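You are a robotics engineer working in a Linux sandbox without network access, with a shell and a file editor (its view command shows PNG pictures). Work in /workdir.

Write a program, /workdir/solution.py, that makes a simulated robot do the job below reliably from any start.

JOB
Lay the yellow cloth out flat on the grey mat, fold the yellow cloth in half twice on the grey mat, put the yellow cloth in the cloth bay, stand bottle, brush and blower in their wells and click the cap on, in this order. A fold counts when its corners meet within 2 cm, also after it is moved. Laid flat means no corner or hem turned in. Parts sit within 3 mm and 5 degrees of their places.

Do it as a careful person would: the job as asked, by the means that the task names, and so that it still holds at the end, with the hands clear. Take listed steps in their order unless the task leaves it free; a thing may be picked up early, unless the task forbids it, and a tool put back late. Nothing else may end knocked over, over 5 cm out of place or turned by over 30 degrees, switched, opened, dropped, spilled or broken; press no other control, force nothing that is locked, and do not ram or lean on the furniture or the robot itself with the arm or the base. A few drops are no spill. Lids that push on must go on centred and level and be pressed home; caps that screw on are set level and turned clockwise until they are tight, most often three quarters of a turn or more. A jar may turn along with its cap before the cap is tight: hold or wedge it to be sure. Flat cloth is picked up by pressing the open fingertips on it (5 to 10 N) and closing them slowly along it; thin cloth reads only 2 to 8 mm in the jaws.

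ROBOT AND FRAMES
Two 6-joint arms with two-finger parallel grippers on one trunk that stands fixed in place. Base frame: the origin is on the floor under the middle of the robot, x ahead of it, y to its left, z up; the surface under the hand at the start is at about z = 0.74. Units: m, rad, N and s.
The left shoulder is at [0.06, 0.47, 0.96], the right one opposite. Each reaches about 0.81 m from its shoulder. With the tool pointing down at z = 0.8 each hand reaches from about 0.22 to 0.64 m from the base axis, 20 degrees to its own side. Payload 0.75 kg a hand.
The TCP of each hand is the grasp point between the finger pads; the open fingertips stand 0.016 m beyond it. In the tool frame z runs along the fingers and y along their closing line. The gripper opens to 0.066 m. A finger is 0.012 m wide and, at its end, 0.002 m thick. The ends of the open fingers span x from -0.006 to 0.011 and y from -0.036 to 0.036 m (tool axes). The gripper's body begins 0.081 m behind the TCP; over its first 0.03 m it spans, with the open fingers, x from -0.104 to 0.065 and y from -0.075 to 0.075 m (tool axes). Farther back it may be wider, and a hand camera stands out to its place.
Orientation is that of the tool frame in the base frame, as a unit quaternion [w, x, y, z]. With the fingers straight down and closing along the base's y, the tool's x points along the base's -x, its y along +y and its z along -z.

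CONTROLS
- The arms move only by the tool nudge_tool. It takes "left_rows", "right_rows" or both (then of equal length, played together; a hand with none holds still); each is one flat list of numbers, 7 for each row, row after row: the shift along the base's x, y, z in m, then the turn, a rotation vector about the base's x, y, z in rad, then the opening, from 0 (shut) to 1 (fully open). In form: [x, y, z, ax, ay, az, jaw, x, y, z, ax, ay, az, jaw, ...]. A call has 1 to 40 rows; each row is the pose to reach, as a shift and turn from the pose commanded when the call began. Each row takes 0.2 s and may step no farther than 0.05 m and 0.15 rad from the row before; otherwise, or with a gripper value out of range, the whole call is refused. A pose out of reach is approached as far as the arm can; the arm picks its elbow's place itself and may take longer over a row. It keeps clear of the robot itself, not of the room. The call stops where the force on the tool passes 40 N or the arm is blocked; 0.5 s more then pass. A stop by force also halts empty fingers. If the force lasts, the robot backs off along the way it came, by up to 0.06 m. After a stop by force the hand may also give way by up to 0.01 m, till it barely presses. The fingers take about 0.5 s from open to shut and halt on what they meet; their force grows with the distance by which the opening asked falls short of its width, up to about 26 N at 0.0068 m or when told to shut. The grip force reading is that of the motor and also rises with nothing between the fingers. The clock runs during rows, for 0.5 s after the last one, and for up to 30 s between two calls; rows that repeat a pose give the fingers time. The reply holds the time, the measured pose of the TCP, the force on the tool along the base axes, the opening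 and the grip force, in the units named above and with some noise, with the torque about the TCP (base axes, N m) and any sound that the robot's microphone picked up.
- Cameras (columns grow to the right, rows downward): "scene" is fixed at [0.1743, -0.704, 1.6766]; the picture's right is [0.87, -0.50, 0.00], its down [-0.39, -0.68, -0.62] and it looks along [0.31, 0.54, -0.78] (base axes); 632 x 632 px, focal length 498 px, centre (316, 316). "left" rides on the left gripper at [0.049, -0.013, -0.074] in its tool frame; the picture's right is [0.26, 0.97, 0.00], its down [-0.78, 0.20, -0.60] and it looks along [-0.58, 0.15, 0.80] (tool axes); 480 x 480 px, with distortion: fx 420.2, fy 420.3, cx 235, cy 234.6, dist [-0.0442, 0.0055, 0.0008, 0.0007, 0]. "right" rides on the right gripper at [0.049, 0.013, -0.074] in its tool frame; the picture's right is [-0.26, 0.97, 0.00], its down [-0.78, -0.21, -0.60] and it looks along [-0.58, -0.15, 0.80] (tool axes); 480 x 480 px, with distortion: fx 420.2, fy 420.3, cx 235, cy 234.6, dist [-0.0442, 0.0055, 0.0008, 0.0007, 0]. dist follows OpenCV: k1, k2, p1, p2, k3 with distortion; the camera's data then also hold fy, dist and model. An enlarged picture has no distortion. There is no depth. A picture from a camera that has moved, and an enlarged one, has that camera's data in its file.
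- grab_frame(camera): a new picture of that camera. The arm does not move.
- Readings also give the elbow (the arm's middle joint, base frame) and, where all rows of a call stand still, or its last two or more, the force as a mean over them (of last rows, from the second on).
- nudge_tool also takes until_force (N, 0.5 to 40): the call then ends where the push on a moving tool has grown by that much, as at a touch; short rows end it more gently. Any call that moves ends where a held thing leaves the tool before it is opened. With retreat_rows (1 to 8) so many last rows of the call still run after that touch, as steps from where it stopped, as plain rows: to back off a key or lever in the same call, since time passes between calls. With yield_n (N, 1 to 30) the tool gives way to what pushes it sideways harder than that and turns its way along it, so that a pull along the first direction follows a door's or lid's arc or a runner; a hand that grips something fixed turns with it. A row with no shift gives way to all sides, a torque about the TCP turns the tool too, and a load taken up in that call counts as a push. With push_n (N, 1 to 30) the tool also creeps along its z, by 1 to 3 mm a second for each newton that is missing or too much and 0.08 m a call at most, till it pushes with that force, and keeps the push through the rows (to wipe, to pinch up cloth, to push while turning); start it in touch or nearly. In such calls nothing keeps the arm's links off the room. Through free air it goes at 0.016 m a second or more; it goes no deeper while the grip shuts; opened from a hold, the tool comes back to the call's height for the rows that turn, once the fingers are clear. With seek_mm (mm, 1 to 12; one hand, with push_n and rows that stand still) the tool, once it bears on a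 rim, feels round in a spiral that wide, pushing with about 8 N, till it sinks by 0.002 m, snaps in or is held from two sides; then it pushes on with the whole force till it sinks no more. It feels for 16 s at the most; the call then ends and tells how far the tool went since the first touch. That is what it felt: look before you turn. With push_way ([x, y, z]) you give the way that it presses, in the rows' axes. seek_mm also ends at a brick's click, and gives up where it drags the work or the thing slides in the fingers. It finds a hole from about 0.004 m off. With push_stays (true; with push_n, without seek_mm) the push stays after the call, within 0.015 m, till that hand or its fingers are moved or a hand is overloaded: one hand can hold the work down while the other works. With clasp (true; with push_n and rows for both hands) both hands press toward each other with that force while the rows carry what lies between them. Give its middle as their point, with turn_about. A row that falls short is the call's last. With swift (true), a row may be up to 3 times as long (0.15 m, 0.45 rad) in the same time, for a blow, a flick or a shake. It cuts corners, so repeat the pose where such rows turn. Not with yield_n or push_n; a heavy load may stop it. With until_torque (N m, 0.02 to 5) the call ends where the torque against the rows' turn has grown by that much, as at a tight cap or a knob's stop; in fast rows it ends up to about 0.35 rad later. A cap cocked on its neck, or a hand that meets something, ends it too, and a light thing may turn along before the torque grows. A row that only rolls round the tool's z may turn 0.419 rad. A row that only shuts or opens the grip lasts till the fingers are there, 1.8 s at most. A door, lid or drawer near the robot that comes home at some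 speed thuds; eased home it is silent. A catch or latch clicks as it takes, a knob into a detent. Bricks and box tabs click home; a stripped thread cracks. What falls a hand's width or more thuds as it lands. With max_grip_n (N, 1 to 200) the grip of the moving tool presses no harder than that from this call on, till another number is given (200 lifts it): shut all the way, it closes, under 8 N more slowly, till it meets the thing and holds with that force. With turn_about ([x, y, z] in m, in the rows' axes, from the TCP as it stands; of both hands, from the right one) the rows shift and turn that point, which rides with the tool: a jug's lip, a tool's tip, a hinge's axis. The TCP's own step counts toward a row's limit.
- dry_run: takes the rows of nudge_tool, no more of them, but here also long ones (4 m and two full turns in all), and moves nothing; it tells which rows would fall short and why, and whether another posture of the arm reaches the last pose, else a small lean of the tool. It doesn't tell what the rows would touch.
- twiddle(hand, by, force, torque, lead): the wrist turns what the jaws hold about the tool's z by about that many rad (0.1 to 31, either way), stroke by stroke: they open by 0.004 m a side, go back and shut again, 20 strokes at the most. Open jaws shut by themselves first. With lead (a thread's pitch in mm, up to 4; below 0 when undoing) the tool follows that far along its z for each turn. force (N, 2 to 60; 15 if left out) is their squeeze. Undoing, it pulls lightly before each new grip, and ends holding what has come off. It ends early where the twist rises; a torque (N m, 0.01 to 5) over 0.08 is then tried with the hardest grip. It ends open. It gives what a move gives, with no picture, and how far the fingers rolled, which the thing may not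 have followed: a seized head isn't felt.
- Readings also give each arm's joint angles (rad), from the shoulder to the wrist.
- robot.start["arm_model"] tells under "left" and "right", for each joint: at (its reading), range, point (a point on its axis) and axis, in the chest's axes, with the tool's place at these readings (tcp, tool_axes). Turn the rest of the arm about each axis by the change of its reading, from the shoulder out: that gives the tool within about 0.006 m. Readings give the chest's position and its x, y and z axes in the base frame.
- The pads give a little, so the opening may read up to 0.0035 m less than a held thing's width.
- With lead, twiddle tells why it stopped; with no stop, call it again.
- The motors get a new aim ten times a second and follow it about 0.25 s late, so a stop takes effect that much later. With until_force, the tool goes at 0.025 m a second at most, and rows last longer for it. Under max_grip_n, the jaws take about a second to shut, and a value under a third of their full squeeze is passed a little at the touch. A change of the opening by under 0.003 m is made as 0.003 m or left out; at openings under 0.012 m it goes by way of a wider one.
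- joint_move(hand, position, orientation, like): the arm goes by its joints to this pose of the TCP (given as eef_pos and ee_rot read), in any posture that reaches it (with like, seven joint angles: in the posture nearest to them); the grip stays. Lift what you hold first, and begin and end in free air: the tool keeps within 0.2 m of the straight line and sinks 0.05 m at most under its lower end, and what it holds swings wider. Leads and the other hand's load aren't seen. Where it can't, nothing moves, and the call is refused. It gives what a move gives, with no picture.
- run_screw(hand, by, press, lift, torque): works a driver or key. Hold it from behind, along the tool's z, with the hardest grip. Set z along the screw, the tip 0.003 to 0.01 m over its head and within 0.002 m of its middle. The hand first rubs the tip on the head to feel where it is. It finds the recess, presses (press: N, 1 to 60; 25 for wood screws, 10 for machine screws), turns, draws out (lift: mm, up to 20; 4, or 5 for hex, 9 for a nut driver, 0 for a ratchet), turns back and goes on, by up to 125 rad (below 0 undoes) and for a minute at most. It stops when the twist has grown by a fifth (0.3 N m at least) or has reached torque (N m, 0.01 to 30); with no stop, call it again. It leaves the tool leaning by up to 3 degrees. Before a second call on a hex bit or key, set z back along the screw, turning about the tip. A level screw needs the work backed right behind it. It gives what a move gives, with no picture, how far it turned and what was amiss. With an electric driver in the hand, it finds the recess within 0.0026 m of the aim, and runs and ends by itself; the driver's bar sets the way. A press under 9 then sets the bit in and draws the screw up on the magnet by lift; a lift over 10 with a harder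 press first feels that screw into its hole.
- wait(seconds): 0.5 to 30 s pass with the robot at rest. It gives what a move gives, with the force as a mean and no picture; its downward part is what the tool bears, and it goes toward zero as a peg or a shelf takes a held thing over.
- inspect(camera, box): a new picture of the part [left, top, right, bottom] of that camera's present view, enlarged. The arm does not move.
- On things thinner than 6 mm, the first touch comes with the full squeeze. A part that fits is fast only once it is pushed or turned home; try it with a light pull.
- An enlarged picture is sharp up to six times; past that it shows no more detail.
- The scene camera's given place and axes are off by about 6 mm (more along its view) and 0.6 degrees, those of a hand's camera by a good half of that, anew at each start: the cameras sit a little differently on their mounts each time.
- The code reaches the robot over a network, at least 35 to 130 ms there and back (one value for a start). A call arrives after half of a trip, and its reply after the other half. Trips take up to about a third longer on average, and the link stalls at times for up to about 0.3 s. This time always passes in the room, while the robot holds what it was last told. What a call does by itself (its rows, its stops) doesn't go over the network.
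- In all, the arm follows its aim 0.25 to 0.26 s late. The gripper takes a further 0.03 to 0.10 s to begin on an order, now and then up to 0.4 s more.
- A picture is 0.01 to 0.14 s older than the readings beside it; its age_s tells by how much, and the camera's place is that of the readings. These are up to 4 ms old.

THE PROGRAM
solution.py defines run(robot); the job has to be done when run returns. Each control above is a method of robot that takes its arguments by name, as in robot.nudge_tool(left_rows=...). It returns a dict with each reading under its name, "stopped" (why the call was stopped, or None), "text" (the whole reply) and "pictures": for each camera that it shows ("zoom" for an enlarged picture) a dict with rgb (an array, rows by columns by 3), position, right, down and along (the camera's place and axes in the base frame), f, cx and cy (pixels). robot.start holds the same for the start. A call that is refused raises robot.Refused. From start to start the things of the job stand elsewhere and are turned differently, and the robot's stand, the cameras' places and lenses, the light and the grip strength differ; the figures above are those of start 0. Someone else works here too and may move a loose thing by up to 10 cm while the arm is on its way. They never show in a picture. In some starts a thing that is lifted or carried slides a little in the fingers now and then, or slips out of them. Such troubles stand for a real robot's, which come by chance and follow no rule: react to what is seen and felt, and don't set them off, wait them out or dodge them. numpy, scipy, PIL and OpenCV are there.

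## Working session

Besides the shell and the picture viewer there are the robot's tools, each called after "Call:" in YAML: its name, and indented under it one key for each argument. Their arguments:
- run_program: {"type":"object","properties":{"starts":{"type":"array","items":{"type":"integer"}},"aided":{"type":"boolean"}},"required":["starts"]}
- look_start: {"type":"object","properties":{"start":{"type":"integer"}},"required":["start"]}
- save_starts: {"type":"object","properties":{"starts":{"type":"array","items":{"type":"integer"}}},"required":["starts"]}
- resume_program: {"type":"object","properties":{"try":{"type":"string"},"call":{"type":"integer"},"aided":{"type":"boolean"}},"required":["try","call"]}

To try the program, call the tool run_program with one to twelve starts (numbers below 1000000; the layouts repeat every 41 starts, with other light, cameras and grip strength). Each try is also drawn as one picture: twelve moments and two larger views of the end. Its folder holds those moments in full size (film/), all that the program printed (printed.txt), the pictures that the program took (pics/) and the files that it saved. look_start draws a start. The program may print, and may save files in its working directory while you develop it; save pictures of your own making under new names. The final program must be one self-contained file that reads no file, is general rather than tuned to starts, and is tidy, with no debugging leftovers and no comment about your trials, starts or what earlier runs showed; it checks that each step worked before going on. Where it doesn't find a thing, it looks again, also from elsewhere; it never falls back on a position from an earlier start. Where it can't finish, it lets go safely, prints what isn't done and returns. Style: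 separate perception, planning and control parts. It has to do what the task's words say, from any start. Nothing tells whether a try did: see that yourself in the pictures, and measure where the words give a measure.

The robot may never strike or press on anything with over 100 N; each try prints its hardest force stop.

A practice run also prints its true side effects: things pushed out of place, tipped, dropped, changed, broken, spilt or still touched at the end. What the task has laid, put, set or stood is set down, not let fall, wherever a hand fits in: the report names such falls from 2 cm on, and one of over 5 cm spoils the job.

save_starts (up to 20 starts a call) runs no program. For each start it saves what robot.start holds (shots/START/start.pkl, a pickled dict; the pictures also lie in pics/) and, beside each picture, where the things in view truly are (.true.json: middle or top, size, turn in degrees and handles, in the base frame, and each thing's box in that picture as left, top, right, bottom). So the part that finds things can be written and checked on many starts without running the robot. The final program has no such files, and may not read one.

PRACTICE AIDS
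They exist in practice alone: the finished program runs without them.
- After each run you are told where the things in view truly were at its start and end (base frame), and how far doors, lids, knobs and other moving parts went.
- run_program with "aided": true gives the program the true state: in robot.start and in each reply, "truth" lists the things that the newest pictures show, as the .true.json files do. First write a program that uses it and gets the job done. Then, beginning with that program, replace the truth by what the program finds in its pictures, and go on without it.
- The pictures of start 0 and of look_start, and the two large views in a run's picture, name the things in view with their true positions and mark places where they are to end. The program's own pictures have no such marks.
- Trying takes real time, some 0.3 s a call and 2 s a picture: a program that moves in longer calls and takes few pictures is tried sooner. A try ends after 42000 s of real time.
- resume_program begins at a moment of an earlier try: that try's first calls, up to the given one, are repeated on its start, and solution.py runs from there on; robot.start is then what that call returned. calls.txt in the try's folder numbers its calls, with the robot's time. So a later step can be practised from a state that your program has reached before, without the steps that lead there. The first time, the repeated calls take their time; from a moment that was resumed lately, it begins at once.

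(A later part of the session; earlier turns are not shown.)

```bash
cd /workdir; cat src/n_cloth.py
```

```text
# ======================================================================================================
# Control: the cloth
# ======================================================================================================
class ClothWork:
    """Spreads, folds and stows the cloth. Each fold is made by lifting the cloth along its middle."""

    def __init__(self, rig):
        self.rig, self.room, self.calibration = rig, rig.room, rig.calibration
        self.middle = self.calibration.mat([0.0, 0.3, TABLE])  # where the cloth is looked for first
        self.worn, self.opposite = [], False  # where corners were last let go, and whether they were opposite ones
        self.held = {}  # by hand: the bearing that the held tip points to, from the bearing that the hand faces

    # ------------------------------------------------------------------------------------------ looking
    def outline(self, hands=HANDS, distance=0.46, z=TABLE + 0.002):
        """The cloth's outline, from as many pictures as it takes to see all round it."""
        rig, views = self.rig, []
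        elsewhere = [self.calibration.mat([x, y, TABLE]) for x, y in ((0, 0), (0, 0.35), (0, -0.3), (0, 0.6), (0.25, 0.35))]
        targets = {hand: self.middle - 0.03 * unit(at_height(self.middle - SHOULDER[hand], 0)) for hand in hands}
        for tries in range(8):
            views += rig.sight(targets, distance, swing=0.4 * (tries % 3 - 1) * (tries > 1))
            outline = Outline(views, self.calibration, z)
            if not outline.found and not elsewhere:
                break
            wanted = [elsewhere.pop(0)] if not outline.found else [
                gap for gap in outline.gaps() if all(norm(gap - rig.tip(hand)) > 0.12 for hand in self.held)]
            if outline.found:
                self.middle = outline.centre
                if not wanted or tries >= 3:
                    return outline
            targets = {min(hands, key=lambda hand: norm(point - SHOULDER[hand])): point for point in wanted[::-1]}
        raise Failed("the cloth is not to be seen")

    # ------------------------------------------------------------------------------------------ holding
    def holds(self):
        return {hand: Hold.of(hand, self.rig.tool(hand)) for hand in self.held}

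    def grips(self, hand):
        return self.rig.opening[hand] > 0.0006

    def approach(self, holds, jaws=None):
        """Bring the hands over their holds, open unless `jaws` says otherwise; an idle hand gets out of the way."""
        goals = {hand: self.rig.arm(hand).joints(hover_over(hold)) for hand, hold in holds.items()}
        goals.update({hand: resting_joints(self.room, hand) for hand in HANDS if hand not in holds and hand not in self.held})
        self.rig.travel(goals, hold=1, jaws=jaws or {hand: 1.0 for hand in holds})

    def touch(self, holds, jaws, push):
        """From the hover, set the fingertips down and press."""
        rig = self.rig
        rig.glide({hand: [hold.pose.shifted(0.016 * UP)] for hand, hold in holds.items()}, 0.08, jaws=jaws)
        rig.settle({hand: hold.pose.shifted(0.013 * UP) for hand, hold in holds.items()}, 0.002, 2)
        rig.glide({hand: [hold.pose.shifted(0.002 * UP)] for hand, hold in holds.items()}, 0.05)
        rig.grip(jaws, 3, push_n=push, push_way=[0, 0, -1])

    def pinch(self, holds, jaws, push=6.0, rows=4):
        """Press the fingertips down and close them over so many rows."""
        rig = self.rig
        self.touch(holds, jaws, push)
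        for _ in range(2):
            closing = {hand: [(1e-4 * (k % 2) * UP, LEVEL, max(0, rig.jaw[hand] * (1 - (k + 1) / rows))) for k in range(rows + 2)]
                       for hand in holds}
            if not rig.send(closing):
                break
        self.held.update({hand: 0.0 for hand in holds})

    def slide_jaws(self, stays, jaw, rows, still=1, rise=0.0, lean=0.0, **options):
        """Open or shut the jaws while one finger keeps its place: the one on the side `stays`, by hand.

        Meanwhile that finger rises by `rise`, and the hand leans towards it by `lean`."""
        rig, tracks, jaws = self.rig, {}, {}
        times = np.minimum(1, np.arange(1, rows + still + 1) / rows)
        for hand, way in stays.items():
            start, first = Hold.of(hand, rig.tool(hand)), max(rig.jaw[hand], rig.opening[hand] / JAW_SPAN)
            side = np.sign(start.pose.r[:, 1] @ way)
            pivot = start.tip + side * max(first * JAW_SPAN, 0.003) / 2 * start.pose.r[:, 1]
            tracks[hand], jaws[hand] = [], first + times * (jaw - first)
            for t, opening in zip(times, jaws[hand] * JAW_SPAN):
                hold = start.at(start.tip, start.lean + lean * t ** 2 * way)
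                hold = hold.at(pivot + t ** 2 * rise * UP - side * max(opening, 0.003) / 2 * hold.pose.r[:, 1])
                tracks[hand].append(rig.arm(hand).joints(hold.pose, rig.joints[hand]))
            if any(q is None for q in tracks[hand]):
                raise Failed("the cloth is out of reach")
        rig.play({hand: np.array(track) for hand, track in tracks.items()}, jaws, **options)

    def pinch_tips(self, tips, turn=0.0):
        """Pinch tips of the cloth, after a close look at each; a pinch that comes up empty is tried wider."""
        rig = self.rig
        joints = rig.joints if self.held else None
        plans = {hand: plan_tip_pinch(self.room, hand, tip, turn, joints) for hand, tip in tips.items()}
        if None in plans.values():
            raise Failed("a corner is out of reach")
        holds = {hand: plan[0] for hand, plan in plans.items()}
        self.approach(holds)
        for hand, tip in tips.items():
            close = Outline([rig.look(hand)], self.calibration)
            near = [other for other in (close.tips if close.found else []) if norm(other.point - tip.point) < 0.025]
            if near:
                shift = min(near, key=lambda other: norm(other.point - tip.point) - 0.01 * other.score).point - tip.point
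                moved = holds[hand].at(holds[hand].tip + shift)
                holds[hand] = moved if rig.arm(hand).joints(moved.pose) is not None else holds[hand]
            elif not close.found or norm(close.points - tip.point).min() > 0.035:
                raise Failed("the corner is no longer there")
        self.pinch(holds, {hand: 0.7 for hand in holds})
        again = {hand: hold.at(hold.tip - 0.011 * tips[hand].out) for hand, hold in holds.items() if not self.grips(hand)}
        if again:
            rig.withdraw(again, 0.02)
            self.pinch(again, {hand: 0.8 for hand in again}, 8.0)
        if not all(self.grips(hand) for hand in holds):
            raise Failed("a pinch came up empty")
        self.held.update({hand: bearing(tip.out) - holds[hand].facing for hand, tip in tips.items()})

    def carry(self, stages, speed=0.14):
        """Move the holding hands through stages; fails if the cloth leaves one of them."""
        rig = self.rig
        poses = plan_carry(self.room, rig.joints, stages)
        for _ in range(3):
            stopped = rig.glide(poses, speed)
            if not all(self.grips(hand) for hand in poses):
                raise Failed("the cloth slipped out")
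            if not stopped:
                return
            reached = np.sum([[rig.tool(hand).gap(pose)[0] for pose in way] for hand, way in poses.items()], 0).argmin()
            poses = {hand: way[min(reached + 1, len(way) - 1):] for hand, way in poses.items()}
        raise Failed("the hands were stopped: " + stopped)

    def lay(self, ends, way, length, travel, trail, fullness=1.6, speed=0.11):
        """Lift the cloth clear, and lay it along `way` until the hands are at `ends`."""
        for less in np.arange(0, 0.12, 0.015):
            stages = lay_stages(ends, way, length, travel - less, trail, fullness)
            if can_hold(self.room, stages[0]):
                break
        rising = blend(self.holds(), stages[0], 0.15)
        self.carry([{hand: hold.at(at_height(hold.tip, stages[0][hand].tip[2])) for hand, hold in rising.items()}, stages[0]])
        self.rig.wait(0.8)
        self.carry(stages[1:], speed)

    def release(self, jaw, away=None):
        """Open the holding hands, each moving `away` meanwhile, and draw them back along their fingers."""
        rig, hands = self.rig, list(self.held)
        self.held = {}
        if away:
            rig.shift({hand: [away[hand]] for hand in hands}, 0.03, {hand: jaw for hand in hands})
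        else:
            rig.grip({hand: jaw for hand in hands}, 2)
        rig.withdraw(hands)

    def put_down(self):
        """After a failure: lower what is still held to the table, and let go."""
        empty = {hand: self.held.pop(hand) for hand in list(self.held) if not self.grips(hand)}
        if empty:
            self.rig.grip({hand: 0.5 for hand in empty})
            self.rig.withdraw(empty)
        if len(self.held) == 1:
            self.rig.rest(*(hand for hand in HANDS if hand not in self.held))
        holds = self.holds()
        if holds:
            middle = np.mean([hold.tip for hold in holds.values()], 0)
            height = middle[2] - TABLE
            goal = np.array([self.calibration.mat.p[0] - 0.08, 0.0 if len(holds) == 2 else -0.1 * SIDE[next(iter(holds))], 0.0])
            shift = at_height(goal - middle, 0) * min(1.0, height / 0.1) if height > 0.03 else LEVEL
            self.carry([{hand: hold.at(at_height(hold.tip + shift, TABLE + 0.012)) for hand, hold in holds.items()}])
            self.worn = [self.rig.tip(hand) for hand in holds]
            self.release(0.6)

    # ---------------------------------------------------------------------------------------- spreading
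    def span(self):
        return norm(self.rig.tip("left") - self.rig.tip("right"))

    def corner_holds(self, middle, way, span, height):
        """Holds for two corners that lead the cloth along `way`, each hand turned as its corner would have it."""
        holds = {}
        for hand, hold in self.holds().items():
            tip = at_height(middle - SIDE[hand] * span / 2 * LEFTWARD, TABLE + height)
            facing = hold.facing + wrap(bearing(way - SIDE[hand] * LEFTWARD) - hold.facing - self.held[hand])
            home = bearing(tip - SHOULDER[hand])
            holds[hand] = Hold(tip, np.clip(facing, home - 2.2, home + 2.2))
        return holds

    def take_from_heap(self, outline):
        """Draw the likeliest corner out to the right, and take the end of the hem that trails from it as well."""
        rig, mat = self.rig, self.calibration.mat
        options = [(tip.score * freshness(tip, self.worn) * np.exp(-0.3 * plan[1]) * (1.3 if hand == "right" else 1), hand, tip)
                   for tip in outline.tips for hand in HANDS for plan in [plan_tip_pinch(self.room, hand, tip)] if plan]
        if not options:
            raise Failed("no corner of the cloth is in reach")
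        _, hand, tip = max(options, key=lambda option: option[0])
        self.pinch_tips({hand: tip})
        place = np.array([mat.p[0] - 0.07, -0.03, TABLE])
        if hand == "left":
            self.drag("left", place + 0.012 * UP, 0.1)
            self.release(0.6)
            self.middle = place + 0.12 * LEFTWARD
            self.pinch_tips({"right": self.outline(["left"], 0.4).tip_near(place - 0.02 * LEFTWARD)})
        self.drag("right", place - 0.07 * LEFTWARD + 0.07 * UP, 0.07, 0.5 * LEFTWARD)
        self.middle = place + 0.08 * LEFTWARD
        outline, held = self.outline(["left"], 0.42), at_height(rig.tip("right"), TABLE)
        options = [(np.sqrt(tip.score) * np.exp(-0.3 * plan[1] - (max(0, apart - 0.27) / 0.06) ** 2)
                    * np.interp((tip.point - held)[0], [0.04, 0.12], [1, 0.35]), tip)
                   for tip in outline.tips for apart in [norm(tip.point - held)] if apart > 0.13
                   for plan in [plan_tip_pinch(self.room, "left", tip, 0.0, rig.joints)] if plan]
        if not options:
            raise Failed("no second corner is in reach")
        self.pinch_tips({"left": max(options, key=lambda option: option[0])[1]})
        return outline

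    def drag(self, hand, goal, lift, lean=LEVEL):
        """Lift a held tip and draw it to the goal, where it points to the right."""
        hold = self.holds()[hand]
        home = bearing(goal - SHOULDER[hand])
        end = Hold(goal, np.clip(hold.facing + wrap(-np.pi / 2 - hold.facing - self.held[hand]), home - 1.9, home + 1.9), lean)
        ways = [hold.towards(end, t) for t in (0.25, 0.7)]
        self.carry([{hand: way.at(at_height(way.tip, TABLE + lift))} for way in ways] + [{hand: end}])

    def stretch(self, middle, way):
        """Draw the two held corners apart until the cloth between them is taut. Gives their distance."""
        self.carry([self.corner_holds(middle, way, max(0.2, min(self.span(), 0.27)), 0.1)])
        for _ in range(10):
            before = self.span()
            self.rig.grip({"left": 0.0}, 10, push_n=3, push_way=[0, 1, 0])
            if not all(self.grips(hand) for hand in HANDS):
                raise Failed("the cloth slipped out")
            if self.span() < before + 0.006 or self.span() > 0.35:
                break
        return self.span()

    def spread_once(self, outline, square):
        """Take two corners, let the cloth hang from them, and lay it towards the robot."""
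        if square is not None:
            candidates = side_candidates(outline, square, self.worn)
        else:
            candidates = apex_candidates(outline, self.worn) if self.opposite else edge_candidates(outline, self.worn)
        tips, self.opposite = choose_pair(self.room, candidates), False
        if tips is None:
            outline = self.take_from_heap(outline)
        else:
            self.pinch_tips(tips, edge_turn(tips))
        left, right = (self.rig.tip(hand) for hand in HANDS)
        way = AHEAD * (1 if np.cross(left - right, outline.centre - right)[2] > 0 else -1)
        middle = cloth_place(self.room, -1)
        if square is not None and tips is not None:
            span = 0.305 - sum(0.014 if tip.square else 0.022 for tip in tips.values())
        else:
            span = self.stretch(np.array([middle[0], -0.02, 0]), way) - 0.008
            if span > 0.33:
                self.carry([self.corner_holds(np.array([middle[0], -0.02, 0]) + 0.04 * way, way, span, 0.012)])
                self.worn, self.opposite = [self.rig.tip(hand) - 0.015 * SIDE[hand] * LEFTWARD for hand in HANDS], True
                self.release(0.6)
                return
        if way[0] > 0:
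            self.held = {hand: out + np.pi for hand, out in self.held.items()}
        self.v = dict(flip=way[0] > 0, span=span, **{hand[0]: tips is not None and tips[hand].square for hand in HANDS})
        near = max(self.calibration.mat.p[0] - 0.198, 0.258)
        ends = self.corner_holds(np.array([near, middle[1], 0]), -AHEAD, span - 0.006, 0.006)
        travel = min(self.travel, room_ahead(self.room, [end.tip[1] for end in ends.values()], 0.01) - near)
        self.lay(ends, -AHEAD, 0.285, travel, 0.3, self.fullness, 0.15)
        self.worn = [end.tip + 0.01 * unit(-AHEAD - SIDE[hand] * LEFTWARD) for hand, end in ends.items()]
        self.release(0.5)
        self.middle = middle

    def stroke(self, strokes):
        """Press the shut fingertips down and slide them along."""
        rig = self.rig
        firsts, shut = {hand: first for hand, (first, _) in strokes.items()}, {hand: 0.0 for hand in strokes}
        self.approach(firsts, shut)
        self.touch(firsts, shut, 5.0)
        for _ in range(3):
            rig.glide({hand: [last.at(at_height(last.tip, rig.tip(hand)[2])).pose] for hand, (_, last) in strokes.items()},
                      0.05, push_n=5.0, push_way=[0, 0, -1])
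            if all(norm((rig.tip(hand) - last.tip)[:2]) < 0.002 for hand, (_, last) in strokes.items()):
                break
        rig.glide({hand: [rig.tool(hand).shifted(0.015 * UP), hover_over(last)] for hand, (_, last) in strokes.items()}, 0.1)

    def draw(self, outline, square, middle):
        """Draw the cloth over the mat. That pulls out its pleats, and unrolls what is turned under at its trailing end."""
        self.stroke(plan_drag(self.room, outline, square, middle))
        self.worn, self.middle = [point + middle - square.pose.p for point in self.worn], middle

    def unskew(self, outline, square, skew):
        self.stroke(plan_unskew(self.room, outline, square, skew))

    def plough(self, square, places):
        """Sweep what is turned over at these places on the rim outwards."""
        rig, places = self.rig, sorted(places, key=lambda place: -square.lack[place])
        while places:
            holds, outs, joints = {}, {}, None
            for place in list(places):
                hand = HANDS[int(square.rim[place][1] < square.pose.p[1])]
                hold = None if hand in holds else plan_plough(self.room, hand, square, place, joints)
                if hold or not holds:
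                    places.remove(place)
                if hold:
                    holds[hand], outs[hand] = hold, square.outward(place)
                    joints = {**rig.joints, hand: rig.arm(hand).joints(hold.pose)}
            if holds:
                self.approach(holds, {hand: 0.0 for hand in holds})
                self.touch(holds, {hand: 0.0 for hand in holds}, 5.0)
                self.slide_jaws({hand: -out for hand, out in outs.items()}, 1.0, 12, lean=-self.plough_lean, push_n=6.0, push_way=[0, 0, -1])
                rig.shift({hand: [0.035 * UP, 0.02 * UP] for hand in holds}, 0.08)

    def on_mat(self, points):
        return np.abs(self.calibration.mat.inv()(points)[:, :2]).max() < MAT_HALF

    def spread(self):
        """Lay the cloth and tidy it, again and again, until it is flat on the mat. Gives its outline."""
        steps, way, trailing = [], 1, 0
        for _ in range(self.rounds):
            outline = self.outline()
            square = Square(outline, way * AHEAD) if outline.area > 0.62 * CLOTH_SIDE ** 2 else None
            square = square if square is not None and square.support > 0.3 else None
            try:
                if square is None or len(steps) >= 9 or square.support < 0.42 or square.lack.max() > (0.06 if steps else 0.11):
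                    steps, way, trailing = [], 1, 0
                    self.spread_once(outline, square)
                    continue
                faults = square.faults(0.007 + 0.0006 * len(steps))
                ends = {place: np.sign(square.rim[place][0] - square.pose.p[0]) for place in faults}
                if trailing in ends.values():
                    steps.append("plough")
                    self.plough(square, [place for place in faults if ends[place] == trailing])
                    trailing = 0
                elif faults or not self.on_mat(square.corners):
                    way = -ends[max(faults, key=lambda place: square.lack[place])] if faults and steps else 1
                    goals = {way: draw_goal(self.room, square, way, 0.01 + 2 * square.lack.max()) for way in (1, -1)}
                    way = way if way * (goals[way] - square.pose.p)[0] > 0.012 else -way
                    steps.append("draw")
                    self.draw(outline, square, goals[way])
                    trailing = -way
                elif abs(square.skew) > 0.021 and steps.count("unskew") < 3:
                    steps.append("unskew")
                    self.unskew(outline, square, square.skew)
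                else:
                    return outline
            except Failed as trouble:
                print("spreading:", trouble)
                self.put_down()
        raise Failed("the cloth does not lie flat")

    # ------------------------------------------------------------------------------------------ folding
    def fold_first(self, sheet):
        """Pinch the cloth at the middles of its left and right edges, lift it, turn it, and lay both halves down together.

        The strip then points at the robot, with its fold on the right."""
        near_right, far_right, far_left, near_left = sheet.corners
        edges = {"left": (near_left + far_left) / 2, "right": (near_right + far_right) / 2}
        points = {hand: edge + SIDE[hand] * 0.011 * sheet.across + self.lead * sheet.ahead for hand, edge in edges.items()}
        holds = plan_fold_pinches(self.room, points, np.pi / 2)
        self.approach(holds)
        self.pinch(holds, {hand: 0.55 for hand in HANDS})
        self.rig.shift({hand: [0.012 * UP] for hand in HANDS}, 0.02)
        if not all(self.grips(hand) for hand in holds):
            raise Failed("a pinch came up empty")
        crease, turn = strip_place(self.room), wrap(np.pi - bearing(points["left"] - points["right"]))
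        ends = {hand: Hold(crease + SIDE[hand] * self.span() / 2 * AHEAD + 0.008 * UP, hold.facing + turn) for hand, hold in holds.items()}
        self.lay(ends, -LEFTWARD, 0.142, 0.175, 0.45, 1.8)
        self.release(0.2, {hand: -0.004 * LEFTWARD for hand in HANDS})
        self.middle = crease + 0.065 * LEFTWARD

    def scoop(self, hand, scoop):
        """From the hover, feel for the mat, skim over it in under the edge, and shut the upper finger on the cloth."""
        rig, floor = self.rig, 0.0
        rig.glide({hand: [scoop.pose(-0.016, 0.012)]}, 0.08)
        for _ in range(2):
            aim = floor - 0.003
            rig.glide({hand: [scoop.pose(-0.016, aim)]}, 0.04)
            floor = rig.tip(hand)[2] - scoop.pose(0, 0)(TIP)[2]
            if floor > aim + 0.0015:
                break
        for depth in (-0.013, scoop.depth / 2, scoop.depth):
            rig.glide({hand: [scoop.pose(depth, floor + 0.001 + 0.25 * max(0, depth - 0.008))]}, 0.03)
        self.slide_jaws({hand: -scoop.inward}, 0.0, 4, still=2, rise=0.003)
        self.held[hand] = 0.0

    def take_near_end(self, strip):
        """Clamp the strip's near end between the fingers, from both sides. Gives the scoops.

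        The open side lies too flat for that, so the right hand first gathers it into an arch."""
        rig, way, across = self.rig, strip.ahead, strip.across
        spare = np.clip(2 * (strip.sides[3] - STRIP_WIDTH), 0, 0.012)  # how far one layer may lie short of the other
        scoops = {"left": plan_scoop(self.room, "left", strip.corners[3] + 0.029 * way, -across, way, 0.03 + spare, 0.013 + spare),
                  "right": plan_scoop(self.room, "right", strip.corners[0] + 0.02 * way, across, way, 0.034, 0.026)}
        helper = Hold(scoops["left"].edge - (0.04 + spare) * across, bearing(across), 0.45 * across)
        jaws = {hand: scoop.opening / JAW_SPAN for hand, scoop in scoops.items()}
        rig.travel({"left": rig.arm("left").joints(scoops["left"].hover), "right": rig.arm("right").joints(hover_over(helper))},
                   hold=1, jaws={**jaws, "right": 0.76})
        self.touch({"right": helper}, {"right": 0.76}, 6.0)
        rig.grip({"right": 0.545}, 3)
        self.scoop("left", scoops["left"])
        rig.shift({"right": [0.006 * UP]}, 0.03)
        rig.grip({"right": 0.76})
        rig.withdraw(["right"])
        rig.shift({"left": [0.008 * UP]}, 0.03)
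        rig.travel({"right": rig.arm("right").joints(scoops["right"].hover)}, hold=1, jaws=jaws)
        self.scoop("right", scoops["right"])
        rig.shift({hand: [0.008 * UP] for hand in HANDS}, 0.05)
        if not all(self.grips(hand) for hand in HANDS):
            raise Failed("a clamp came up empty")
        return scoops

    def fold_second(self, strip):
        """Turn the strip's near end over on to its far end."""
        rig, way, across = self.rig, strip.ahead, strip.across
        scoops = self.take_near_end(strip)
        inset = (scoops["left"].edge - strip.corners[3]) @ way
        tips = {"left": at_height(strip.corners[2] - (inset - self.beyond) * way - (scoops["left"].depth - self.wider) * across, TABLE + self.high)}
        rig.shift({"left": [0.002 * across], "right": [-0.009 * across]}, 0.03)
        apart = rig.tip("right") - rig.tip("left")
        tips["right"] = tips["left"] + (apart @ across + 0.002) * across - (apart @ way) * way
        flips = {hand: plan_flip(self.room, hand, rig.joints[hand], tips[hand], scoops[hand]) for hand in HANDS}
        if None in flips.values():
            raise Failed("the strip's far end is out of reach")
        rig.glide({hand: poses[:13] for hand, poses in flips.items()}, 0.1)
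        moved = self.far_end_shift(strip, flips)
        rig.glide({hand: [pose.shifted(moved) for pose in poses[13:]] for hand, poses in flips.items()}, 0.06)
        rig.settle({hand: poses[-1].shifted(moved) for hand, poses in flips.items()}, 0.0015, 2)
        self.let_out(scoops)
        self.middle = strip.centre + CLOTH_SIDE / 4 * way

    def far_end_shift(self, strip, flips):
        return LEVEL

    def slip_out(self, hand, scoop):
        """Open a clamp a little, and draw it out sideways."""
        del self.held[hand]
        self.slide_jaws({hand: -scoop.inward}, 0.25, 3)
        self.rig.shift({hand: [0.004 * UP - (scoop.depth + 0.016) * unit(at_height(self.rig.tool(hand).r[:, 2], 0))]}, 0.04)

    def let_out(self, scoops):
        """Take the clamps out one by one, while the other hand keeps the cloth from following."""
        rig, left = self.rig, scoops["left"]
        place = rig.tip("left") + 0.016 * left.inward
        self.slip_out("left", left)
        rig.shift({"left": [0.022 * UP]}, 0.08, {"left": 0.0})
        rig.shift({"left": [at_height(place - back * left.way - rig.tip("left"), 0) for back in (0, 0.01, 0.02)]}, 0.08)
        rig.shift({"left": [(TABLE + 0.007 - rig.tip("left")[2]) * UP]}, 0.06)
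        rig.grip({"left": 0.0}, 3, push_n=4.0, push_way=[0, 0, -1])
        self.slip_out("right", scoops["right"])
        rig.shift({hand: [0.028 * UP] for hand in HANDS}, 0.06)
        rig.withdraw(HANDS, 0.03)

    def pinch_edge(self, hand, edge, inward, jaw):
        """Press one fingertip on the cloth and keep it there, while the other pushes the edge against it."""
        rig = self.rig
        self.approach({hand: plan_edge_pinch(self.room, hand, edge, inward, jaw * JAW_SPAN)})
        close = Outline([rig.look(hand)], self.calibration, TABLE + 0.004)
        offsets = close.points[close.known] - edge if close.found else np.zeros((0, 3))
        near = offsets[(np.abs(offsets @ np.cross(inward, UP)) < 0.012) & (np.abs(offsets @ inward) < 0.025)]
        if not len(near):
            raise Failed("the cloth is no longer there")
        self.touch({hand: plan_edge_pinch(self.room, hand, edge + (near @ inward).min() * inward, inward, jaw * JAW_SPAN)}, {hand: jaw}, 8.0)
        self.slide_jaws({hand: inward}, 0.0, 10, still=2, lean=0.2)
        self.held[hand] = 0.0

    def stow(self, square):
        """Take the folded cloth by its right edge, and draw it over the case's wall into the bay."""
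        v, case = dict(jaw=0.8, low=0.05), self.room.case
        self.pinch_edge("right", (square.corners[0] + square.corners[1]) / 2, square.across, v["jaw"])
        hold = self.holds()["right"]
        end = Hold(case.p, hold.facing + wrap(bearing(case.r[:, 1]) - bearing(square.across)))
        top, last = CASE_TOP + v["low"], v["jaw"] * JAW_SPAN - 0.102
        way = ((0.15, top, 0.4), (0.06, top, 0.4), (0.01, CASE_TOP + 0.035, 0.4), (last + 0.015, CASE_TOP + 0.005, 0.4), (last, BAY_FLOOR + 0.012, 0.3))
        self.carry([{"right": hold.at(hold.tip - 0.02 * square.across + 0.03 * UP)}]
                   + [{"right": end.at(case([0, y, z]), lean * case.r[:, 1])} for y, z, lean in way], 0.08)
        self.release(0.35, {"right": -0.008 * case.r[:, 1] + 0.004 * UP})
        self.middle = case([0, 0, TABLE])
```

```bash
cd /workdir; cat src/a_head.py src/d_cloth.py
```

```text
"""Pack the screen cleaning kit: spread and fold the cloth, stow it, stand the parts, click the cap on.

The file has five parts: the known shapes, kinematics, perception, planning, and control with the job itself.
All poses are true poses in a frame whose table top is z = TABLE; the arms' readings are mapped into it by a
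calibration that the program makes from its own pictures.
"""
from copy import copy
from itertools import islice, permutations, product, tee

import cv2
import numpy as np
from scipy import ndimage
from scipy.optimize import least_squares
from scipy.spatial.transform import Rotation

HANDS = ("left", "right")
UP = np.array([0.0, 0.0, 1.0])

# ======================================================================================================
# Known shapes (m)
# ======================================================================================================
TABLE = 0.74
BOARD_TOP = 0.748
BAY_FLOOR = 0.752
CASE_TOP = 0.776
MAT_HALF = 0.2
CLOTH_SIDE = 0.315
STRIP_WIDTH = 0.153  # of the cloth folded once
LEAFLET_HALF, LEAFLET_LEAN, LEAFLET_TOP = 0.21, 0.35, TABLE + 0.27
PLATFORM_FRONT, PLATFORM_TOP = 0.21, 0.835  # the robot's own platform
# In the case's frame the origin is the middle of the cloth bay and x points to the wells.
BOARD_BOX = (-0.176, 0.164, -0.13, 0.13)
CASE_BOX = (-0.102, 0.160, -0.103, 0.103)
BAY_HALF = 0.099
BLOCK_BOX = (0.099, 0.157, -0.1, 0.1)
WELLS = {"bottle": (0.128, 0.062, 0.0168), "brush": (0.128, 0.004, 0.0103), "blower": (0.128, -0.058, 0.0208)}
# The parts are solids of revolution. Rings from the foot up: height, radius, and the colour from there to the next ring.
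PROFILES = {
    "bottle": [(0, 0.0148, "white"), (0.0015, 0.016, "white"), (0.03, 0.016, "teal"), (0.0665, 0.016, "white"),
               (0.073, 0.016, "white"), (0.0792, 0.0128, "white"), (0.0793, 0.0092, "white"), (0.0913, 0.0092, "white"),
               (0.0914, 0.006, "white"), (0.098, 0.006, "white"), (0.1025, 0.003, None)],
    "brush": [(0, 0.0084, "red"), (0.0012, 0.0095, "red"), (0.0474, 0.0095, "steel"), (0.0576, 0.0089, "bristle"),
              (0.0785, 0.0118, "bristle"), (0.084, 0.008, None)],
    "blower": [(0, 0.018, "black"), (0.0025, 0.02, "black"), (0.044, 0.02, "black"), (0.056, 0.017, "black"),
               (0.066, 0.0067, "orange"), (0.076, 0.0043, "orange"), (0.1, 0.002, None)],
    "cap": [(0, 0.012, "teal"), (0.028, 0.012, None)]}
CAP_SEAT = 0.0792  # the height of the cap's rim on the bottle

JAW_SPAN = 0.066
TIP = np.array([0.004, 0.0, 0.016])  # middle of the fingertips in the tool frame
# Outline of the open +y finger as its camera sees it: inner edge, tip, outer edge.
FINGER = np.array([[-0.0211, 0.0379, -0.0455], [-0.0002, 0.0323, 0.0143], [0.0094, 0.0323, 0.0143],
                   [0.0094, 0.0347, 0.0143], [0.0186, 0.0533, -0.0305]])


class Failed(Exception):
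    """A step could not be done."""
# ======================================================================================================
# Perception: the leaflet and the cloth
# ======================================================================================================
def ground_grid(corner, shape, cell, z):
    return at_height(np.asarray(corner) + cell * np.stack(np.indices(shape), -1), z)


def top_view(view, ground, arms):
    """The colours that a picture has at these points, and where it shows them unhidden by the robot."""
    pixels = view.project(ground)
    clear = view.shows(ground, 2) & (sample(robot_mask(view, arms).astype(np.float32), pixels) < 0.01)
    return sample(view.colours(), pixels), clear


def find_leaflet(views, calibration):
    """The frame at the middle of the leaflet's foot, with x into the leaflet; None if it is not seen."""
    cell, corner, shape = 0.005, np.array([-0.05, -0.6]), (120, 240)
    ground = calibration.mat(ground_grid(corner, shape, cell, TABLE))
    white, seen = np.zeros(shape, np.float32), np.zeros(shape, np.float32)
    for view in views:
        colours, clear = top_view(view, ground, calibration.arm)
        table = table_colour(colours[clear])
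        if table is not None:
            red, blue, light = (colours - table).transpose(2, 0, 1)
            white += clear & (red > 0.1) & (blue < -0.1) & (blue > -0.6) & (light > 0.05)
            seen += clear
    white /= np.maximum(seen, 1)
    local = ground_grid(-cell * np.array([20, 52]), (41, 105), cell, 0.0)
    best = (0.25, None)
    for yaw in np.radians(np.arange(-24, 25, 1.0)):
        x, y = (local @ rot_z(yaw))[..., :2].transpose(2, 0, 1)
        pattern = np.where((x > -0.02) & (x < 0.015) & (np.abs(y) < LEAFLET_HALF + 0.03), -1.0, 0.0)
        pattern[(x > 0) & (x < 0.015) & (np.abs(y) < LEAFLET_HALF)] = 1
        scores = cv2.matchTemplate(white, pattern.astype(np.float32), cv2.TM_CCORR) / (pattern > 0).sum()
        if scores.max() > best[0]:
            index = np.array(np.unravel_index(scores.argmax(), scores.shape))
            best = (scores.max(), calibration.mat @ Pose(at_height(corner + cell * (index + [20, 52]), 0.0), rot_z(yaw)))
    return best[1]


class Tip:
    """A point where the cloth's outline turns sharply; `angles` are taken over 12, 30 and 70 mm of the outline."""

    def __init__(self, index, point, out, angles):
        self.index, self.point, self.out, self.angles = index, point, out, angles
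        near, middle, far = np.degrees(angles)
        self.square = near < 125 and abs(middle - 90) < 22 and far > 65
        sharp = np.clip((150 - near) / 45, 0.1, 1)
        self.score = sharp * np.clip((135 - middle) / 35, 0.05, 1) * np.clip((150 - far) / 50, 0.2, 1)


class Outline:
    """The cloth's outline on a level plane: what is yellow in every picture that shows it."""
    CELL, CORNER, SHAPE = 0.002, np.array([0.17, -0.75]), (360, 720)

    def __init__(self, views, calibration, z=TABLE + 0.002):
        ground = ground_grid(self.CORNER, self.SHAPE, self.CELL, z)
        on_table = calibration.mat.inv()(ground)[..., 0] > -MAT_HALF - 0.018
        seen, cloth, vivid = np.zeros(self.SHAPE, bool), on_table, np.zeros(self.SHAPE, bool)
        for view in views:
            colours, clear = top_view(view, ground, calibration.arm)
            red, blue = colours[..., 0], colours[..., 1]
            yellow = (blue < -0.36) & (red > -0.08) & (red < 0.45)
            seen, cloth, vivid = seen | clear, cloth & (yellow | ~clear), vivid | (clear & yellow & (blue < -0.7))
        labels, count = ndimage.label(ndimage.binary_closing(cloth & seen))
        sizes = ndimage.sum(vivid, labels, np.arange(1, count + 1))
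        self.found = count > 0 and sizes.max() > 25
        if not self.found:
            return
        self.mask = ndimage.binary_fill_holes(labels == sizes.argmax() + 1)
        self.area = self.mask.sum() * self.CELL ** 2
        self.centre = ground[self.mask].mean(0)
        contours = cv2.findContours(self.mask.astype(np.uint8), cv2.RETR_EXTERNAL, cv2.CHAIN_APPROX_NONE)[0]
        cells = max(contours, key=len)[:, 0, ::-1]
        rim = ndimage.gaussian_filter1d(cells.astype(float), 0.8, axis=0, mode="wrap")
        lengths = np.r_[0, np.cumsum(norm(np.diff(np.vstack([rim, rim[:1]]), axis=0)))]
        rim = resample(np.vstack([rim, rim[:1]]), np.interp(np.arange(0, lengths[-1], 1.0), lengths, np.arange(len(lengths))))
        self.known = ~ndimage.binary_dilation(~seen, iterations=3)[tuple(np.round(rim).astype(int).T)]
        self.points = at_height(self.CORNER + self.CELL * rim, TABLE)
        self.angles = [self.inner_angles(reach) for reach in (0.012, 0.03, 0.07)]
        self.tips = self.find_tips()

    def inner_angles(self, reach):
        steps = int(round(reach / self.CELL))
        back, on = (unit(np.roll(self.points, s, 0) - self.points) for s in (steps, -steps))
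        return np.arctan2(np.cross(on, back)[:, 2], (on * back).sum(1)) % (2 * np.pi), back, on

    def tip_at(self, index):
        _, back, on = self.angles[1]
        return Tip(index, self.points[index], -unit(back[index] + on[index]), [angles[0][index] for angles in self.angles])

    def find_tips(self):
        near, middle, _ = (angles[0] for angles in self.angles)
        turn = near + 0.5 * middle
        clear = ndimage.minimum_filter1d(self.known, 7, mode="wrap")
        peaks = (turn == ndimage.minimum_filter1d(turn, 17, mode="wrap")) & (near < 2.55) & (middle < 2.6) & clear
        return [self.tip_at(index) for index in np.flatnonzero(peaks)]

    def tip_near(self, point):
        """The best tip near a point, or else the nearest place on the outline."""
        near = [tip for tip in self.tips if norm(tip.point - at_height(point, TABLE)) < 0.04]
        return max(near, key=lambda tip: tip.score) if near else self.tip_at(norm(self.points - point).argmin())

    def gaps(self):
        """The middle of each stretch of the outline that no picture showed, the longest first."""
        labels, count = ndimage.label(~self.known)
        stretches = sorted((self.points[labels == k + 1] for k in range(count)), key=len, reverse=True)
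        return [stretch.mean(0) for stretch in stretches if len(stretch) > 4]

    def between(self, a, b):
        """The outline from tip a to tip b, counter-clockwise."""
        return np.roll(self.points, -a.index, 0)[:(b.index - a.index) % len(self.points) + 1]


class Sheet:
    """Four straight edges fitted to an outline. Corners: near right, far right, far left, near left."""

    def __init__(self, outline):
        points = outline.points[outline.known]
        box = at_height(cv2.boxPoints(cv2.minAreaRect(points[:, :2].astype(np.float32))), TABLE)
        corners = box[np.argsort([bearing(corner - box.mean(0)) for corner in box])]
        for _ in range(3):
            starts, ways = corners, unit(np.roll(corners, -1, 0) - corners)
            offsets = np.einsum("nkj,kj->nk", points[:, None] - starts, np.cross(ways, UP))
            owner, lines = np.abs(offsets).argmin(1), []
            for k in range(4):
                side = points[owner == k] if (owner == k).sum() > 5 else np.roll(corners, -k, 0)[:2]
                vx, vy, x, y = cv2.fitLine((side[:, :2] * 1000).astype(np.float32), cv2.DIST_HUBER, 1.5, 0.01, 0.001)[:, 0]
                lines.append(np.cross([x / 1000, y / 1000, 1], [vx, vy, 0]))
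            meetings = np.cross(np.roll(lines, 1, 0), lines)
            if np.abs(meetings[:, 2]).min() > 0.5:
                corners = at_height(meetings[:, :2] / meetings[:, 2:], TABLE)
        self.corners, self.centre = corners, corners.mean(0)
        self.sides = norm(np.roll(corners, -1, 0) - corners)  # right, far, left, near
        self.across = unit(corners[2] + corners[3] - corners[0] - corners[1])
        self.ahead = np.cross(self.across, UP)
        self.ragged = np.abs(offsets).min(1).max()  # the outline's largest departure from the edges
        self.blunt = np.array([norm(points - corner).min() for corner in corners])  # what each corner lacks

    def size_error(self, deep, wide):
        return np.abs(self.sides - [deep, wide, deep, wide]).max()


class Square:
    """What the whole cloth would cover, laid along as much of the outline as it can be; it may be a little skew.

    Corners: near right, far right, far left, near left. The rim has 16 places from each corner on."""

    def __init__(self, outline, trusted=np.zeros(3)):
        """The edge that faces the direction `trusted` is preferred."""
        points, middles = outline.points[outline.known] - outline.centre, np.arange(-0.08, 0.08, 0.001)

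        def two_edges(angle):
            along = points @ heading(angle) - middles[:, None]
            beyond = np.abs(along) - CLOTH_SIDE / 2 + 0.002
            scores = (np.exp(-(beyond / 0.005) ** 2) * (1 + 0.3 * np.sign(along) * (heading(angle) @ trusted))
                      - np.clip(beyond / 0.008 - 1, 0, 1)).sum(1)
            return scores.max(), angle, middles[scores.argmax()]
        yaw = max(np.radians(np.arange(-45, 45, 1.5)), key=lambda angle: two_edges(angle)[0] + two_edges(angle + np.pi / 2)[0])
        scores, angles, offsets = np.transpose([max(two_edges(yaw + quarter + more) for more in np.radians(np.arange(-5, 5.1, 0.25)))
                                                for quarter in (0, np.pi / 2)])
        self.support = scores.sum() * outline.CELL / (4 * CLOTH_SIDE)  # the share of its rim that the outline follows
        signs = np.array([[-1, -1], [1, -1], [1, 1], [-1, 1]])
        self.corners = outline.centre + at_height((offsets + CLOTH_SIDE / 2 * signs) @ np.linalg.inv([heading(a)[:2] for a in angles]).T, 0)
        self.corners[:, 2] = TABLE
        self.pose = Pose(self.corners.mean(0), rot_z(angles.mean() - np.pi / 4))
        self.skew = angles[1] - angles[0] - np.pi / 2  # above zero, the near right and far left corners are too far apart
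        self.rim = np.linspace(self.corners, np.roll(self.corners, -1, 0), 16, endpoint=False).transpose(1, 0, 2).reshape(-1, 3)
        self.lack = norm(self.rim[:, None] - outline.points).min(1)  # how far each place on the rim is from the cloth

    def faults(self, allowed):
        """The corners, and the worst place of each edge between them, where cloth is lacking."""
        edges = [first + 3 + self.lack[first + 3:first + 14].argmax() for first in (0, 16, 32, 48)]
        return ([place for place in (0, 16, 32, 48) if self.lack[place] > allowed + 0.001]
                + [place for place in edges if self.lack[place] > allowed and 3 < place % 16 < 13])

    def outward(self, place):
        corner = 16 * (place // 16)
        return unit((self.rim[place] if place == corner else self.rim[corner + 8]) - self.pose.p)
```

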